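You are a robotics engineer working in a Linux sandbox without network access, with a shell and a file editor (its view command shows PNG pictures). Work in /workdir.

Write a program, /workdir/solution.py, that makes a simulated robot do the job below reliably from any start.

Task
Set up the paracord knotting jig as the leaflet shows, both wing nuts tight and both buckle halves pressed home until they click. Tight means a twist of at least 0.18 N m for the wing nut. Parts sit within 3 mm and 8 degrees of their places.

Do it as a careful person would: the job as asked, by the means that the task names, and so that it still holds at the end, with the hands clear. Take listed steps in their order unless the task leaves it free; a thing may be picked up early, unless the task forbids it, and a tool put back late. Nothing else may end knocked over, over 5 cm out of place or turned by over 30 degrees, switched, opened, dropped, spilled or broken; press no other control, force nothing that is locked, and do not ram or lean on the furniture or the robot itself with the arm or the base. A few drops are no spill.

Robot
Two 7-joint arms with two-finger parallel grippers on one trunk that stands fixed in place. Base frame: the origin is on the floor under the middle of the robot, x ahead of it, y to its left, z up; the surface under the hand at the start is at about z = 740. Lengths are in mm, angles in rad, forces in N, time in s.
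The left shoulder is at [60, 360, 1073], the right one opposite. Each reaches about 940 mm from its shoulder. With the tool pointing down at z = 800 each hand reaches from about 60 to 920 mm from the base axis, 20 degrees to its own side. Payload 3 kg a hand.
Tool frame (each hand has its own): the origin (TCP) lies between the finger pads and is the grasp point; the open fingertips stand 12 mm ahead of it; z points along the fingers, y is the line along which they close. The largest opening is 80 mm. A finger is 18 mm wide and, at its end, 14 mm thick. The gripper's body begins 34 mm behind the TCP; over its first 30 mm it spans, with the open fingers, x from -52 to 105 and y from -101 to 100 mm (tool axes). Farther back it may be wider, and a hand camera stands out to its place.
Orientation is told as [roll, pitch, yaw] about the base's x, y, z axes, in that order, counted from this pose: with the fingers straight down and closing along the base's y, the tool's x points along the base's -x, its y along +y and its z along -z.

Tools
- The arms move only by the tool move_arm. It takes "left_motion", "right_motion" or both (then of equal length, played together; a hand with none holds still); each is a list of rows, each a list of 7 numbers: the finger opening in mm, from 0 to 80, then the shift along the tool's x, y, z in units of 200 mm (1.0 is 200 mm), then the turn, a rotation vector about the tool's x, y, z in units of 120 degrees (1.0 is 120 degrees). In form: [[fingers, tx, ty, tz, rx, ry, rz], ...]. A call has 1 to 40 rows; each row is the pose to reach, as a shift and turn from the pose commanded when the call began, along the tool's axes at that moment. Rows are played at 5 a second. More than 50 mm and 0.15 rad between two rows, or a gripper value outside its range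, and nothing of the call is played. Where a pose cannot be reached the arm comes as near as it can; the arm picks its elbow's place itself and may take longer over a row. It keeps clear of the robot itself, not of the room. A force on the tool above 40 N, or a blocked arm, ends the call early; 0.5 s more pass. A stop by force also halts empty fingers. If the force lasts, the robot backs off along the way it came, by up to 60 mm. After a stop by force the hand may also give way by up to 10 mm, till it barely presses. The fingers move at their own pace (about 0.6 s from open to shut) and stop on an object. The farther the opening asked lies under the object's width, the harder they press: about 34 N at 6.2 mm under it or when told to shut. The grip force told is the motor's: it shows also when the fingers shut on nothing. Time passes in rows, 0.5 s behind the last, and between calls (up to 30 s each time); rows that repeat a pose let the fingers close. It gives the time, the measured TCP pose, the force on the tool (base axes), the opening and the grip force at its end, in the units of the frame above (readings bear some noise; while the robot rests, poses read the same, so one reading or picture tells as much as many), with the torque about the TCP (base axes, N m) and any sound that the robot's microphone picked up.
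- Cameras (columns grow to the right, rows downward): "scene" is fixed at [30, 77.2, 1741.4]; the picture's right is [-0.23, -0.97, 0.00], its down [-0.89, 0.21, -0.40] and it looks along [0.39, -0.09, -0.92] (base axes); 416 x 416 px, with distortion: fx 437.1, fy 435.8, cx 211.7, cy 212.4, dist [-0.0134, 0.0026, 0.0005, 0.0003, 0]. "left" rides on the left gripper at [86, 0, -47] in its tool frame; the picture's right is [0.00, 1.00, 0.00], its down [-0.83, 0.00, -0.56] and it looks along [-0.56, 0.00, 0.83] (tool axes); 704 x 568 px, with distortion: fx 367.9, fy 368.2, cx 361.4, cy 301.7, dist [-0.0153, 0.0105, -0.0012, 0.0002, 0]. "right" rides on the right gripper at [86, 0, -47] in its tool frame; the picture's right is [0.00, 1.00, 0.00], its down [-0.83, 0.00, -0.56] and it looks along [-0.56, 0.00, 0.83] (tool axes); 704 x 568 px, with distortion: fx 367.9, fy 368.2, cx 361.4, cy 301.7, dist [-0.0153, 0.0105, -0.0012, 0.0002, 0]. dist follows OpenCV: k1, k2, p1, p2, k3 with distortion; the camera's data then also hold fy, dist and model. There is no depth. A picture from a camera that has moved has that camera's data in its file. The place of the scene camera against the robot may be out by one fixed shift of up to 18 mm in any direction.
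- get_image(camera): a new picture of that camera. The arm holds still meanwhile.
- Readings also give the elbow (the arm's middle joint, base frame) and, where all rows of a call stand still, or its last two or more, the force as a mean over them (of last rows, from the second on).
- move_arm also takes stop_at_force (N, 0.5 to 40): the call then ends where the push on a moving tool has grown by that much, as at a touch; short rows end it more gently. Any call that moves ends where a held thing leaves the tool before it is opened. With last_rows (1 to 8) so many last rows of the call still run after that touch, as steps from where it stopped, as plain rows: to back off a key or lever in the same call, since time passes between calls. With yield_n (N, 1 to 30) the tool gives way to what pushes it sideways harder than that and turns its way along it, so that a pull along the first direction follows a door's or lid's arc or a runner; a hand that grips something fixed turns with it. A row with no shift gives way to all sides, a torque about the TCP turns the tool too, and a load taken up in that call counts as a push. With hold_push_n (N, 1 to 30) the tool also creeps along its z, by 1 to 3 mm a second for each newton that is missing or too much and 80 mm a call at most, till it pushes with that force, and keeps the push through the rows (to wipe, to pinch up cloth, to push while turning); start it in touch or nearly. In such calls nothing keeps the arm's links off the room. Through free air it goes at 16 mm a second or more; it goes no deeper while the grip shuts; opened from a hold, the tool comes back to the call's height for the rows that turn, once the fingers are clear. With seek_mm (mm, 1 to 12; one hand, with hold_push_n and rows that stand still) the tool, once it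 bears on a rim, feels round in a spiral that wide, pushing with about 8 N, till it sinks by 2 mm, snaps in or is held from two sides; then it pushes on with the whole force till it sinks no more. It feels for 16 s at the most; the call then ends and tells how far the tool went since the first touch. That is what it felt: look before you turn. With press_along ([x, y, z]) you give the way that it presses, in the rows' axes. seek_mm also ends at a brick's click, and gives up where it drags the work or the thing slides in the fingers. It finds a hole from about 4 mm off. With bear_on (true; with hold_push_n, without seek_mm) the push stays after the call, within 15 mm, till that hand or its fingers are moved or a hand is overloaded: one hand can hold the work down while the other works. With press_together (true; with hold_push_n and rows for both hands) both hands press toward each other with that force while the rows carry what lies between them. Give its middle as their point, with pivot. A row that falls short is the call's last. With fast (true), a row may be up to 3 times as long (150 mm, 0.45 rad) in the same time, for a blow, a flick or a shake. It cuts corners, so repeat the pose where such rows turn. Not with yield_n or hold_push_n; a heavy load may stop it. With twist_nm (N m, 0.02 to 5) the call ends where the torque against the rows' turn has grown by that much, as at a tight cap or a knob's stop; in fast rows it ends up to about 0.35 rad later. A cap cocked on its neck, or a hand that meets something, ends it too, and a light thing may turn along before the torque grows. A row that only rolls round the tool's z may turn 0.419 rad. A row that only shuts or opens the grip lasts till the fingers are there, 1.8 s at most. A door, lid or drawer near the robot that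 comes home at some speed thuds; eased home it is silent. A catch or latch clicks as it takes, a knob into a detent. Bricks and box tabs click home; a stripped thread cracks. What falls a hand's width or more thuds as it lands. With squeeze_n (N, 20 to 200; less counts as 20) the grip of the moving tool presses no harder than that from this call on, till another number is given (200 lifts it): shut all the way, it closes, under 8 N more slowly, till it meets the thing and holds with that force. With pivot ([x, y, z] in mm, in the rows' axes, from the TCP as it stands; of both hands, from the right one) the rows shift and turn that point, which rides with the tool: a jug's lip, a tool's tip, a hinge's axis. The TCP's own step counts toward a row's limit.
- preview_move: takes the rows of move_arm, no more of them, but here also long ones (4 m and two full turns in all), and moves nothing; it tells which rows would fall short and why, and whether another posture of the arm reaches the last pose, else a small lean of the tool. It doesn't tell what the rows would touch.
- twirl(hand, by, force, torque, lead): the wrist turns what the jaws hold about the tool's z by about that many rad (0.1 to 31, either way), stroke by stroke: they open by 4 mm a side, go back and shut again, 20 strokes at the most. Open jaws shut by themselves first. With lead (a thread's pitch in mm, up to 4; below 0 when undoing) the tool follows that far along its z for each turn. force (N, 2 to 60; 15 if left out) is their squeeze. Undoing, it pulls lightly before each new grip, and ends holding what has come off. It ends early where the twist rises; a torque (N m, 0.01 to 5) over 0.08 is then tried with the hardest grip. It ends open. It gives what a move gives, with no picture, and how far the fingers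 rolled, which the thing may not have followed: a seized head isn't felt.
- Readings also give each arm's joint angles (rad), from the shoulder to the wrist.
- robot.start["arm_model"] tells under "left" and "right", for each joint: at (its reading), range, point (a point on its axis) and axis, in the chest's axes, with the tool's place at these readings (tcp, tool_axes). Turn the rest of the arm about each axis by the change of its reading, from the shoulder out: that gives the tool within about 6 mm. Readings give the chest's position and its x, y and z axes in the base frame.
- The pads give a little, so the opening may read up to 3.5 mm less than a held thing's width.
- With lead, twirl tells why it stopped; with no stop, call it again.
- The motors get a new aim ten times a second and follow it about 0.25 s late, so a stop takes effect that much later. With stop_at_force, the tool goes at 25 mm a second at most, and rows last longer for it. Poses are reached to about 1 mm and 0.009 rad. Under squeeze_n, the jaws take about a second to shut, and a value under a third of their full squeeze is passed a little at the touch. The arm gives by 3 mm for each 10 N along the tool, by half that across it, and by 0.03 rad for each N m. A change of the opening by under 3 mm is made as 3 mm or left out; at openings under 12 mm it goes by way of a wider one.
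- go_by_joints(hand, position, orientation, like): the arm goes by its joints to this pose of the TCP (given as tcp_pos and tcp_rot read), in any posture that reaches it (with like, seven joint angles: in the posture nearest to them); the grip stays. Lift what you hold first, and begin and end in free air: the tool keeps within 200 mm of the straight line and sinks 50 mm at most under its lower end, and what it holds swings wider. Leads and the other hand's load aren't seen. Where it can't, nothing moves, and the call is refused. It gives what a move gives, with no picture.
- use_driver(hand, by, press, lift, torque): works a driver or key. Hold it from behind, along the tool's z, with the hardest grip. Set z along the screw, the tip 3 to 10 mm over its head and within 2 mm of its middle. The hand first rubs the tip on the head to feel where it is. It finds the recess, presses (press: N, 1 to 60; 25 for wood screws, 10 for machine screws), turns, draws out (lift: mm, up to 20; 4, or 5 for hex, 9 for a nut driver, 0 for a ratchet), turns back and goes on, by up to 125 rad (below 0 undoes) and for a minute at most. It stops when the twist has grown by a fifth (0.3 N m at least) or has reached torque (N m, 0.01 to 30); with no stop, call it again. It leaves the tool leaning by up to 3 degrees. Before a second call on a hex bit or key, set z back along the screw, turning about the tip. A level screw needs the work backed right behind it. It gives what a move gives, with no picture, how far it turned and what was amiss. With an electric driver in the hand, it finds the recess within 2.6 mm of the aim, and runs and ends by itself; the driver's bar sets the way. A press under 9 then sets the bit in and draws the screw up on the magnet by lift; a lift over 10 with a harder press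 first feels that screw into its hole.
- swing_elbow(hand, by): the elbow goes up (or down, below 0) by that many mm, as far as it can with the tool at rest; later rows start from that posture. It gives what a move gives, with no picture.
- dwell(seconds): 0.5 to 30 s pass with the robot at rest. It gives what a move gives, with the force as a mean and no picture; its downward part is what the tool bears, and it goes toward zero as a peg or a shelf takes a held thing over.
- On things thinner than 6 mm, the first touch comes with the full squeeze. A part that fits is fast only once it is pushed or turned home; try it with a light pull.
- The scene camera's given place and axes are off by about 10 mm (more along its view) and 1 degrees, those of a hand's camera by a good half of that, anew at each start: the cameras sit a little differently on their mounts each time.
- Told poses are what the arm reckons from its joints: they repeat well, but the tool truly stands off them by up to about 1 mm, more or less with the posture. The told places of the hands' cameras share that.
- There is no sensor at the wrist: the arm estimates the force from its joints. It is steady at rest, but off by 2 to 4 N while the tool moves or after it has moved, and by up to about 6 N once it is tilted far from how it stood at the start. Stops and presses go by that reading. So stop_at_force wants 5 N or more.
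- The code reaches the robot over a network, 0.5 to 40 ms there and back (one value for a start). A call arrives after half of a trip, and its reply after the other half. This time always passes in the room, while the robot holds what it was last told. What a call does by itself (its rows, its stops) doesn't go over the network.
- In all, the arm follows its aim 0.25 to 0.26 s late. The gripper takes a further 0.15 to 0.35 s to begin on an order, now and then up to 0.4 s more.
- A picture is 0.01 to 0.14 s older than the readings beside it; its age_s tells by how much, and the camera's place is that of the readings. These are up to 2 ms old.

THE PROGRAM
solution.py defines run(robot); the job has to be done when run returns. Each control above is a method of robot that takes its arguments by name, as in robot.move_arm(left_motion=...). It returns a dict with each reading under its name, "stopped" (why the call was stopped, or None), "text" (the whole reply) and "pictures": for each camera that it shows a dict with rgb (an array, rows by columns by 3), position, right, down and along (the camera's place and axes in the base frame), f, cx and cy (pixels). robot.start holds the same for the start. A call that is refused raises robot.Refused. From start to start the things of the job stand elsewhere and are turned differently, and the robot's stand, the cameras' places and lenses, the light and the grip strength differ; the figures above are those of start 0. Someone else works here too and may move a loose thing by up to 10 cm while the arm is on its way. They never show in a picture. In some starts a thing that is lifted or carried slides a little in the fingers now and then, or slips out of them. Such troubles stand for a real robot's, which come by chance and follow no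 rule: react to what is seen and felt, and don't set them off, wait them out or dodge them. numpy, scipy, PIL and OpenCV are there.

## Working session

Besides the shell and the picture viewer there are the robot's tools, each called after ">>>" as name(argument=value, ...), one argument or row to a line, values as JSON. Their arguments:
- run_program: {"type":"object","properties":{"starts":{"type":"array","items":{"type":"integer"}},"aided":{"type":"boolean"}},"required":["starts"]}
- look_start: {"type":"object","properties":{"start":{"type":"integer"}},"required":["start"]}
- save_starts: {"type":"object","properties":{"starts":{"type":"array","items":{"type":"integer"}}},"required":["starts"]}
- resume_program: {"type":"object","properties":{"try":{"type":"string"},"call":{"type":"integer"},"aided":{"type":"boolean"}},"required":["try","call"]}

Start 0 reads:
time_s: 0.0
left_tcp_pos: [633.6, 261.2, 1025.6]
left_tcp_rot: [0.0, 0.0, 0.002]
left_contact_force: [0.0, 0.0, 0.0]
left_wrist_torque: [0.0, 0.0, 0.0]
left_gripper_width: 80.0
left_gripper_force: 0.0
left_joint angles: [0.079, 0.147, 0.096, 2.004, -0.017, 0.991, 0.185]
left_elbow: [186.1, 341.9, 1374.0]
right_tcp_pos: [604.0, -215.7, 1071.3]
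right_tcp_rot: [-0.004, -0.002, 0.002]
right_contact_force: [0.0, 0.0, 0.0]
right_wrist_torque: [0.0, 0.0, 0.0]
right_gripper_width: 80.0
right_gripper_force: 0.1
right_joint angles: [0.182, 0.045, 0.08, 2.012, -0.009, 1.084, 0.264]
right_elbow: [153.8, -335.9, 1385.0]
chest position: [0.1, 0.0, 1072.9]
chest axes: [[1.0, 0.0004, 0.0], [-0.0004, 1.0, 0.0], [0.0, 0.0, 1.0]]
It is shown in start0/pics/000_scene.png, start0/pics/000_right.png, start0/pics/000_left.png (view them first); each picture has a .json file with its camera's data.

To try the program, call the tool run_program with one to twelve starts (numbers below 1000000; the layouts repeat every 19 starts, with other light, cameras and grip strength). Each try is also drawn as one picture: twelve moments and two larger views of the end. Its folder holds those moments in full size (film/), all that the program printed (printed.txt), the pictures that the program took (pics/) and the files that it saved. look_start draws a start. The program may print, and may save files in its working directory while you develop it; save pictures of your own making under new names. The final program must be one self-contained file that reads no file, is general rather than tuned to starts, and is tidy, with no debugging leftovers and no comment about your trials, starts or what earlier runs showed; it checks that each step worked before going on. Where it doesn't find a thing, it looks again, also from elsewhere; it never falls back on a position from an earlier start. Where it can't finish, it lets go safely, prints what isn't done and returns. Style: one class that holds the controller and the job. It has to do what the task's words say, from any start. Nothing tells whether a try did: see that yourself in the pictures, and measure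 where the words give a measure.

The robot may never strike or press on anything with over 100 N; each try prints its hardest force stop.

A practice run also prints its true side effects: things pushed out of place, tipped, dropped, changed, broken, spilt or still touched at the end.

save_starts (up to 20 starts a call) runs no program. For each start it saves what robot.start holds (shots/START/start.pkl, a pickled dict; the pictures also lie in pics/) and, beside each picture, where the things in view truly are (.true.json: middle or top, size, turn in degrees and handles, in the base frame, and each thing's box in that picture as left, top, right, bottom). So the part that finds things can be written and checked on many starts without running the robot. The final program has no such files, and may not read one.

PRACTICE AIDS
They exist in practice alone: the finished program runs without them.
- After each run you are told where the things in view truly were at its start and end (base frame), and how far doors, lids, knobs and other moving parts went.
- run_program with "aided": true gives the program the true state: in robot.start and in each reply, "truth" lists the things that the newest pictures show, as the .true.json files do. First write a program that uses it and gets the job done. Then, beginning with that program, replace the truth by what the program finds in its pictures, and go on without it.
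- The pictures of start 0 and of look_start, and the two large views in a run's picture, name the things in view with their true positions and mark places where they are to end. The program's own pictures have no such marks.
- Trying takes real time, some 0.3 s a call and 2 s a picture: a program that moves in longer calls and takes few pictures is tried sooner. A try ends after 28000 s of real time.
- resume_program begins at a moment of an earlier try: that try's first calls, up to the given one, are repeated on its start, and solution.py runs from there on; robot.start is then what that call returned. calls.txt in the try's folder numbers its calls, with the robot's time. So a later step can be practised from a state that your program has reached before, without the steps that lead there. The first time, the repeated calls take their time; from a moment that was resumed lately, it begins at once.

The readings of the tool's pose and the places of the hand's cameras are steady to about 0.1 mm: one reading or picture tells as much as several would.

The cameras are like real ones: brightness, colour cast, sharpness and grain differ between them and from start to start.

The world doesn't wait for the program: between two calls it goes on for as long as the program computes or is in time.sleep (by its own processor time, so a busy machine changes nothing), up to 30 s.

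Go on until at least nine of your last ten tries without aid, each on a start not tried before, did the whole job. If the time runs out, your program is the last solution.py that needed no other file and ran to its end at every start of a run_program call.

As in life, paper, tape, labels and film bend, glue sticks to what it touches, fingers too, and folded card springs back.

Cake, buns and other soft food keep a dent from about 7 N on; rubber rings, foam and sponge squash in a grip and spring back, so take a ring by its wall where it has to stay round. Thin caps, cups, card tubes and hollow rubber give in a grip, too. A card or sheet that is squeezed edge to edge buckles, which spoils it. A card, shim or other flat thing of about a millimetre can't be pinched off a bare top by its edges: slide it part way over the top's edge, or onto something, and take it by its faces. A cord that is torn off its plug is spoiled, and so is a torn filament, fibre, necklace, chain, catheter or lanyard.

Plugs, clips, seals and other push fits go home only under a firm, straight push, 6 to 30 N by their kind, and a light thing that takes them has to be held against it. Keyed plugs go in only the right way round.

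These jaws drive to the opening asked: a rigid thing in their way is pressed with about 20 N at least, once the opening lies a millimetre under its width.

```bash
cd /workdir; ls -laR . | head -50; cat start0/pics/*.json | head -100
```

```text
.:
total 16
drwxr-xr-x  4 agent agent 4096 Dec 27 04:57 .
drwxr-xr-x 22 root  root  4096 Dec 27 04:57 ..
drwxr-xr-x  2 agent agent 4096 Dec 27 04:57 pics
drwxr-xr-x  3 agent agent 4096 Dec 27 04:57 start0

./pics:
total 8
drwxr-xr-x 2 agent agent 4096 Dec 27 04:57 .
drwxr-xr-x 4 agent agent 4096 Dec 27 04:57 ..

./start0:
total 12
drwxr-xr-x 3 agent agent 4096 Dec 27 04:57 .
drwxr-xr-x 4 agent agent 4096 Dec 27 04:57 ..
drwxr-xr-x 2 agent agent 4096 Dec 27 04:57 pics

./start0/pics:
total 1256
drwxr-xr-x 2 agent agent   4096 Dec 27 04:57 .
drwxr-xr-x 3 agent agent   4096 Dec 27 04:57 ..
-rw-r--r-- 1 agent agent    272 Jan  1  1970 000_left.json
-rw-r--r-- 1 agent agent 497675 Jan  1  1970 000_left.png
-rw-r--r-- 1 agent agent    275 Jan  1  1970 000_right.json
-rw-r--r-- 1 agent agent 463992 Jan  1  1970 000_right.png
-rw-r--r-- 1 agent agent    272 Jan  1  1970 000_scene.json
-rw-r--r-- 1 agent agent 297619 Jan  1  1970 000_scene.png
{"position": [549.1, 260.6, 1071.8], "right": [-0.0026, 1.0, 0.0008], "down": [0.8268, 0.0017, 0.5624], "along": [0.5624, 0.0022, -0.8268], "f": 367.9, "cx": 361.4, "cy": 301.7, "fy": 368.2, "dist": [-0.0153, 0.0105, -0.0012, 0.0002, 0], "model": "radial", "age_s": 0.039}{"position": [516.9, -216.1, 1118.0], "right": [-0.0026, 1.0, -0.0024], "down": [0.8262, 0.0035, 0.5634], "along": [0.5634, -0.0006, -0.8262], "f": 367.9, "cx": 361.4, "cy": 301.7, "fy": 368.2, "dist": [-0.0153, 0.0105, -0.0012, 0.0002, 0], "model": "radial", "age_s": 0.027}{"position": [30.0, 77.2, 1741.4], "right": [-0.2314, -0.9729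, 0.0], "down": [-0.8909, 0.2119, -0.4018], "along": [0.3909, -0.093, -0.9157], "f": 437.1, "cx": 211.7, "cy": 212.4, "fy": 435.8, "dist": [-0.0134, 0.0026, 0.0005, 0.0003, 0], "model": "radial", "age_s": 0.067}
```

View /workdir/start0/pics/000_scene.png

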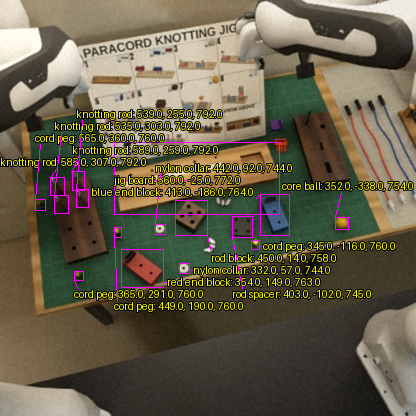

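View /workdir/start0/pics/000_right.png

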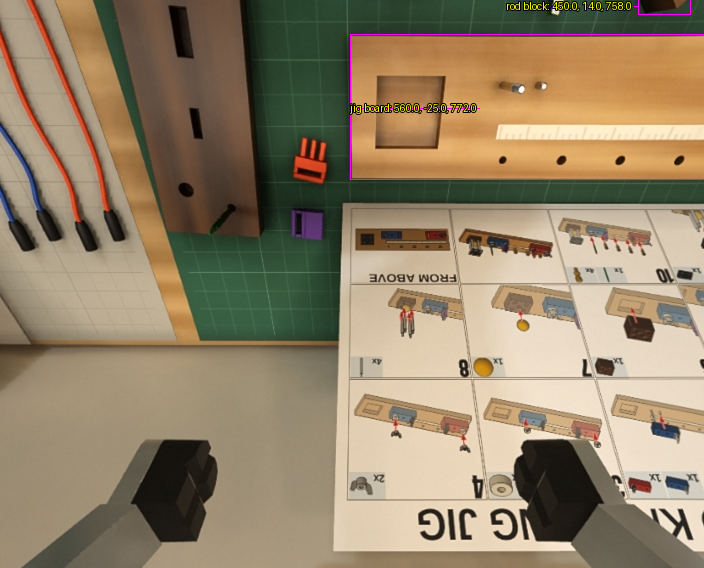

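View /workdir/start0/pics/000_left.png

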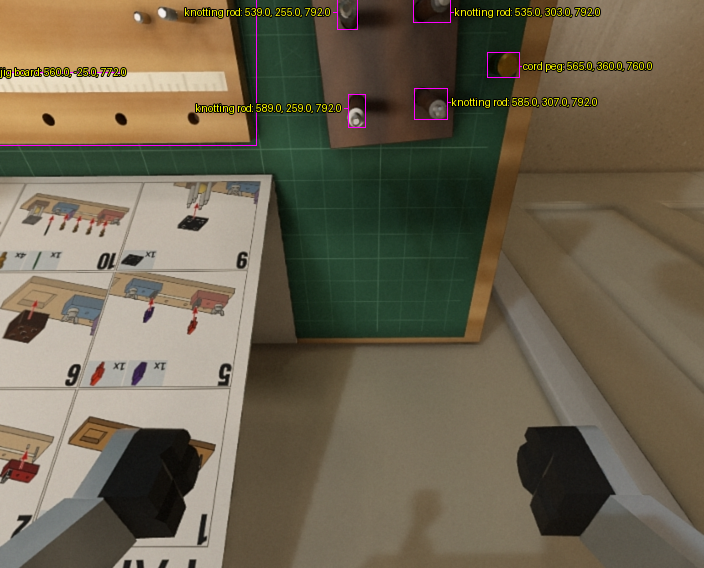

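>>> save_starts(
  starts=[0,1,2,3,4,5,6,7,8,9,10,11,12,13,14,15,16,17,18],
)

```text
shots/0: start.pkl, pics/000_scene.true.json, pics/000_right.true.json, pics/000_left.true.json
shots/1: start.pkl, pics/000_scene.true.json, pics/000_right.true.json, pics/000_left.true.json
shots/2: start.pkl, pics/000_scene.true.json, pics/000_right.true.json, pics/000_left.true.json
shots/3: start.pkl, pics/000_scene.true.json, pics/000_right.true.json, pics/000_left.true.json
shots/4: start.pkl, pics/000_scene.true.json, pics/000_right.true.json, pics/000_left.true.json
shots/5: start.pkl, pics/000_scene.true.json, pics/000_right.true.json, pics/000_left.true.json
shots/6: start.pkl, pics/000_scene.true.json, pics/000_right.true.json, pics/000_left.true.json
shots/7: start.pkl, pics/000_scene.true.json, pics/000_right.true.json, pics/000_left.true.json
shots/8: start.pkl, pics/000_scene.true.json, pics/000_right.true.json, pics/000_left.true.json
shots/9: start.pkl, pics/000_scene.true.json, pics/000_right.true.json, pics/000_left.true.json
shots/10: start.pkl, pics/000_scene.true.json, pics/000_right.true.json, pics/000_left.true.json
shots/11: start.pkl, pics/000_scene.true.json, pics/000_right.true.json, pics/000_left.true.json
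shots/12: start.pkl, pics/000_scene.true.json, pics/000_right.true.json, pics/000_left.true.json
shots/13: start.pkl, pics/000_scene.true.json, pics/000_right.true.json, pics/000_left.true.json
shots/14: start.pkl, pics/000_scene.true.json, pics/000_right.true.json, pics/000_left.true.json
shots/15: start.pkl, pics/000_scene.true.json, pics/000_right.true.json, pics/000_left.true.json
shots/16: start.pkl, pics/000_scene.true.json, pics/000_right.true.json, pics/000_left.true.json
shots/17: start.pkl, pics/000_scene.true.json, pics/000_right.true.json, pics/000_left.true.json
shots/18: start.pkl, pics/000_scene.true.json, pics/000_right.true.json, pics/000_left.true.json
```

```bash
cd /workdir; nproc; free -g; python3 -c "import cv2, scipy, numpy; print(cv2.__version__, scipy.__version__, numpy.__version__)"; python3 --version; pip list 2>/dev/null
```

```text
2
               total        used        free      shared  buff/cache   available
Mem:               3           0           3           0           0           3
Swap:              0           0           0
4.12.0 1.16.1 2.3.5
Python 3.13.15
```

```bash
cd /workdir; ls shots/0 shots/0/pics; cat shots/0/pics/000_scene.true.json; echo; python3 -c "
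import pickle
s=pickle.load(open('shots/0/start.pkl','rb'))
for k,v in s.items():
    if k=='pictures':
        for c,p in v.items(): print(c,{a:(b if a!='rgb' else b.shape) for a,b in p.items()})
    else: print(k,v)
"; df -h /workdir
```

```text
shots/0:
pics
start.pkl

shots/0/pics:
000_left.json
000_left.png
000_left.true.json
000_right.json
000_right.png
000_right.true.json
000_scene.json
000_scene.png
000_scene.true.json
{"time_s": 0.0, "things": [{"name": "jig board", "centre": [560.0, -25.0, 772.0], "size": [400.0, 110.0, 64.0], "yaw": -90.0, "tilt": 0, "foot_top_z": [740.0, 804.0], "box": [114, 142, 279, 214]}, {"name": "red end block", "centre": [354.0, 149.0, 763.0], "size": [88.0, 40.0, 46.0], "yaw": 40.0, "tilt": 0, "foot_top_z": [740.0, 786.0], "box": [121, 249, 163, 287]}, {"name": "nylon collar", "centre": [442.0, 92.0, 744.0], "size": [22.0, 22.0, 9.0], "yaw": 72.0, "tilt": 0, "foot_top_z": [740.0, 749.0], "box": [155, 224, 165, 234]}, {"name": "blue end block", "centre": [413.0, -186.0, 764.0], "size": [88.0, 40.0, 48.0], "yaw": 4.0, "tilt": 0, "foot_top_z": [740.0, 788.0], "box": [260, 194, 289, 235]}, {"name": "nylon collar", "centre": [332.0, 57.0, 744.0], "size": [22.0, 22.0, 9.0], "yaw": 97.0, "tilt": 0, "foot_top_z": [740.0, 749.0], "box": [179, 263, 189, 273]}, {"name": "rod block", "centre": [450.0, 14.0, 758.0], "size": [56.0, 56.0, 36.0], "yaw": -136.0, "tilt": 0, "foot_top_z": [740.0, 776.0], "box": [175, 200, 207, 235]}, {"name": "knotting rod", "centre": [585.0, 307.0, 792.0], "size": [10.0, 10.0, 95.0], "yaw": -85.0, "tilt": 0, "foot_top_z": [745.0, 840.0], "box": [50, 177, 64, 195]}, {"name": "cord peg", "centre": [365.0, 291.0, 760.0], "size": [14.0, 14.0, 40.0], "yaw": 89.0, "tilt": 0, "foot_top_z": [740.0, 780.0], "box": [74, 271, 83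, 280]}, {"name": "knotting rod", "centre": [589.0, 259.0, 792.0], "size": [10.0, 10.0, 95.0], "yaw": -85.0, "tilt": 0, "foot_top_z": [745.0, 840.0], "box": [72, 171, 84, 190]}, {"name": "cord peg", "centre": [565.0, 360.0, 760.0], "size": [14.0, 14.0, 40.0], "yaw": -7.0, "tilt": 0, "foot_top_z": [740.0, 780.0], "box": [35, 199, 45, 210]}, {"name": "knotting rod", "centre": [535.0, 303.0, 792.0], "size": [10.0, 10.0, 95.0], "yaw": -85.0, "tilt": 0, "foot_top_z": [745.0, 840.0], "box": [54, 195, 68, 213]}, {"name": "cord peg", "centre": [449.0, 190.0, 760.0], "size": [14.0, 14.0, 40.0], "yaw": -49.0, "tilt": 0, "foot_top_z": [740.0, 780.0], "box": [114, 227, 121, 237]}, {"name": "knotting rod", "centre": [539.0, 255.0, 792.0], "size": [10.0, 10.0, 95.0], "yaw": -85.0, "tilt": 0, "foot_top_z": [745.0, 840.0], "box": [76, 189, 88, 207]}, {"name": "cord peg", "centre": [345.0, -116.0, 760.0], "size": [14.0, 14.0, 40.0], "yaw": 5.0, "tilt": 0, "foot_top_z": [740.0, 780.0], "box": [251, 240, 259, 249]}, {"name": "core ball", "centre": [352.0, -338.0, 754.0], "size": [29.0, 29.0, 29.0], "yaw": -83.0, "tilt": 0, "foot_top_z": [740.0, 769.0], "box": [335, 217, 348, 229]}, {"name": "rod spacer", "centre": [403.0, -102.0, 745.0], "size": [50.0, 50.0, 10.0], "yaw": 164.0, "tilt": 0, "foot_top_z": [740.0, 750.0], "box": [232, 216, 252, 237]}]}
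stopped None
text time_s: 0.0
left_tcp_pos: [633.6, 261.2, 1025.6]
left_tcp_rot: [0.0, 0.0, 0.002]
left_contact_force: [0.0, 0.0, 0.0]
left_wrist_torque: [0.0, 0.0, 0.0]
left_gripper_width: 80.0
left_gripper_force: 0.0
left_joint angles: [0.079, 0.147, 0.096, 2.004, -0.017, 0.991, 0.185]
left_elbow: [186.1, 341.9, 1374.0]
right_tcp_pos: [604.0, -215.7, 1071.3]
right_tcp_rot: [-0.004, -0.002, 0.002]
right_contact_force: [0.0, 0.0, 0.0]
right_wrist_torque: [0.0, 0.0, 0.0]
right_gripper_width: 80.0
right_gripper_force: 0.1
right_joint angles: [0.182, 0.045, 0.08, 2.012, -0.009, 1.084, 0.264]
right_elbow: [153.8, -335.9, 1385.0]
chest position: [0.1, 0.0, 1072.9]
chest axes: [[1.0, 0.0004, 0.0], [-0.0004, 1.0, 0.0], [0.0, 0.0, 1.0]]
time_s 0.0
left_tcp_pos [633.6, 261.2, 1025.6]
left_tcp_rot [0.0, 0.0, 0.002]
left_contact_force [0.0, 0.0, 0.0]
left_wrist_torque [0.0, 0.0, 0.0]
left_gripper_width 80.0
left_gripper_force 0.0
left_joint angles [0.079, 0.147, 0.096, 2.004, -0.017, 0.991, 0.185]
left_elbow [186.1, 341.9, 1374.0]
right_tcp_pos [604.0, -215.7, 1071.3]
right_tcp_rot [-0.004, -0.002, 0.002]
right_contact_force [0.0, 0.0, 0.0]
right_wrist_torque [0.0, 0.0, 0.0]
right_gripper_width 80.0
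right_gripper_force 0.1
right_joint angles [0.182, 0.045, 0.08, 2.012, -0.009, 1.084, 0.264]
right_elbow [153.8, -335.9, 1385.0]
chest position [0.1, 0.0, 1072.9]
chest axes [[1.0, 0.0004, 0.0], [-0.0004, 1.0, 0.0], [0.0, 0.0, 1.0]]
scene {'position': array([  30. ,   77.2, 1741.4]), 'right': array([-0.2314, -0.9729,  0.    ]), 'down': array([-0.8909,  0.2119, -0.4018]), 'along': array([ 0.3909, -0.093 , -0.9157]), 'f': 437.1, 'cx': 211.7, 'cy': 212.4, 'fy': 435.8, 'dist': array([-0.0134,  0.0026,  0.0005,  0.0003,  0.    ]), 'model': 'radial', 'age_s': 0.067, 'rgb': (416, 416, 3)}
right {'position': array([ 516.9, -216.1, 1118. ]), 'right': array([-0.0026,  1.    , -0.0024]), 'down': array([0.8262, 0.0035, 0.5634]), 'along': array([ 5.634e-01, -6.000e-04, -8.262e-01]), 'f': 367.9, 'cx': 361.4, 'cy': 301.7, 'fy': 368.2, 'dist': array([-0.0153,  0.0105, -0.0012,  0.0002,  0.    ]), 'model': 'radial', 'age_s': 0.027, 'rgb': (568, 704, 3)}
left {'position': array([ 549.1,  260.6, 1071.8]), 'right': array([-2.6e-03,  1.0e+00,  8.0e-04]), 'down': array([0.8268, 0.0017, 0.5624]), 'along': array([ 0.5624,  0.0022, -0.8268]), 'f': 367.9, 'cx': 361.4, 'cy': 301.7, 'fy': 368.2, 'dist': array([-0.0153,  0.0105, -0.0012,  0.0002,  0.    ]), 'model': 'radial', 'age_s': 0.039, 'rgb': (568, 704, 3)}
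arm_model {'left': {'at': [0.07819, 0.14678, 0.09617, 2.00381, -0.01676, 0.99152, 0.18413], 'range': [[-2.86234, 2.86234], [-1.72788, 1.72788], [-2.86234, 2.86234], [0.10472, 3.03687], [-2.86234, 2.86234], [-0.57596, 3.12414], [-3.64774, 2.07694]], 'point': [[60.0, 360.0, 0.0], [60.0, 360.0, 0.0], [106.1, 356.4, 312.6], [186.4, 342.1, 300.6], [547.1, 277.0, 159.5], [547.1, 277.0, 159.5], [633.7, 261.0, 52.5]], 'axis': [[0.0, 0.0, -1.0], [0.0782, 0.9969, 0.0], [-0.1458, 0.0114, -0.9893], [0.1725, 0.9849, -0.014], [-0.8231, 0.152, 0.5472], [0.1815, 0.9834, 0.0], [-0.0002, 0.0001, 1.0]], 'slides': [False, False, False, False, False, False, False], 'tcp': [633.7, 261.0, -47.5], 'tool_axes': [[-1.0, -0.0016, -0.0002], [-0.0016, 1.0, -0.0001], [0.0002, -0.0001, -1.0]]}, 'right': {'at': [0.18099, 0.0452, 0.08011, 2.01236, -0.0082, 1.08385, 0.26354], 'range': [[-2.86234, 2.86234], [-1.72788, 1.72788], [-2.86234, 2.86234], [0.10472, 3.03687], [-2.86234, 2.86234], [-0.57596, 3.12414], [-3.64774, 2.07694]], 'point': [[60.0, -360.0, 0.0], [60.0, -360.0, 0.0], [74.0, -357.4, 315.7], [153.7, -336.2, 312.0], [518.8, -238.2, 205.3], [518.8, -238.2, 205.3], [603.8, -215.6, 98.3]], 'axis': [[0.0, 0.0, 1.0], [-0.18, 0.9837, 0.0], [0.0444, 0.0081, 0.999], [-0.258, 0.9661, 0.0036], [0.8536, 0.2297, -0.4676], [-0.2617, 0.9651, -0.0036], [0.0013, -0.0034, -1.0]], 'slides': [False, False, False, False, False, False, False], 'tcp': [604.0, -215.9, -1.7], 'tool_axes': [[-1.0, -0.0013, -0.0013], [-0.0013, 1.0, -0.0034], [0.0013, -0.0034, -1.0]]}}
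Filesystem      Size  Used Avail Use% Mounted on
/dev/vda        252G  1.4G   80G   2% /
```

```bash
cd /workdir; mkdir -p dev/v; python3 -c "
import cv2,numpy as np
ims=[cv2.imread(f'shots/{i}/pics/000_scene.png') for i in range(19)]
print([i.shape for i in ims])
for k in range(0,19,4):
    g=[cv2.resize(i,None,fx=2,fy=2,interpolation=cv2.INTER_CUBIC) for i in ims[k:k+4]]
    while len(g)<4: g.append(np.zeros_like(g[0]))
    cv2.imwrite(f'dev/v/sc{k}.png',np.vstack([np.hstack(g[:2]),np.hstack(g[2:])]))
"
```

```text
[(416, 416, 3), (416, 416, 3), (416, 416, 3), (416, 416, 3), (416, 416, 3), (416, 416, 3), (416, 416, 3), (416, 416, 3), (416, 416, 3), (416, 416, 3), (416, 416, 3), (416, 416, 3), (416, 416, 3), (416, 416, 3), (416, 416, 3), (416, 416, 3), (416, 416, 3), (416, 416, 3), (416, 416, 3)]
```

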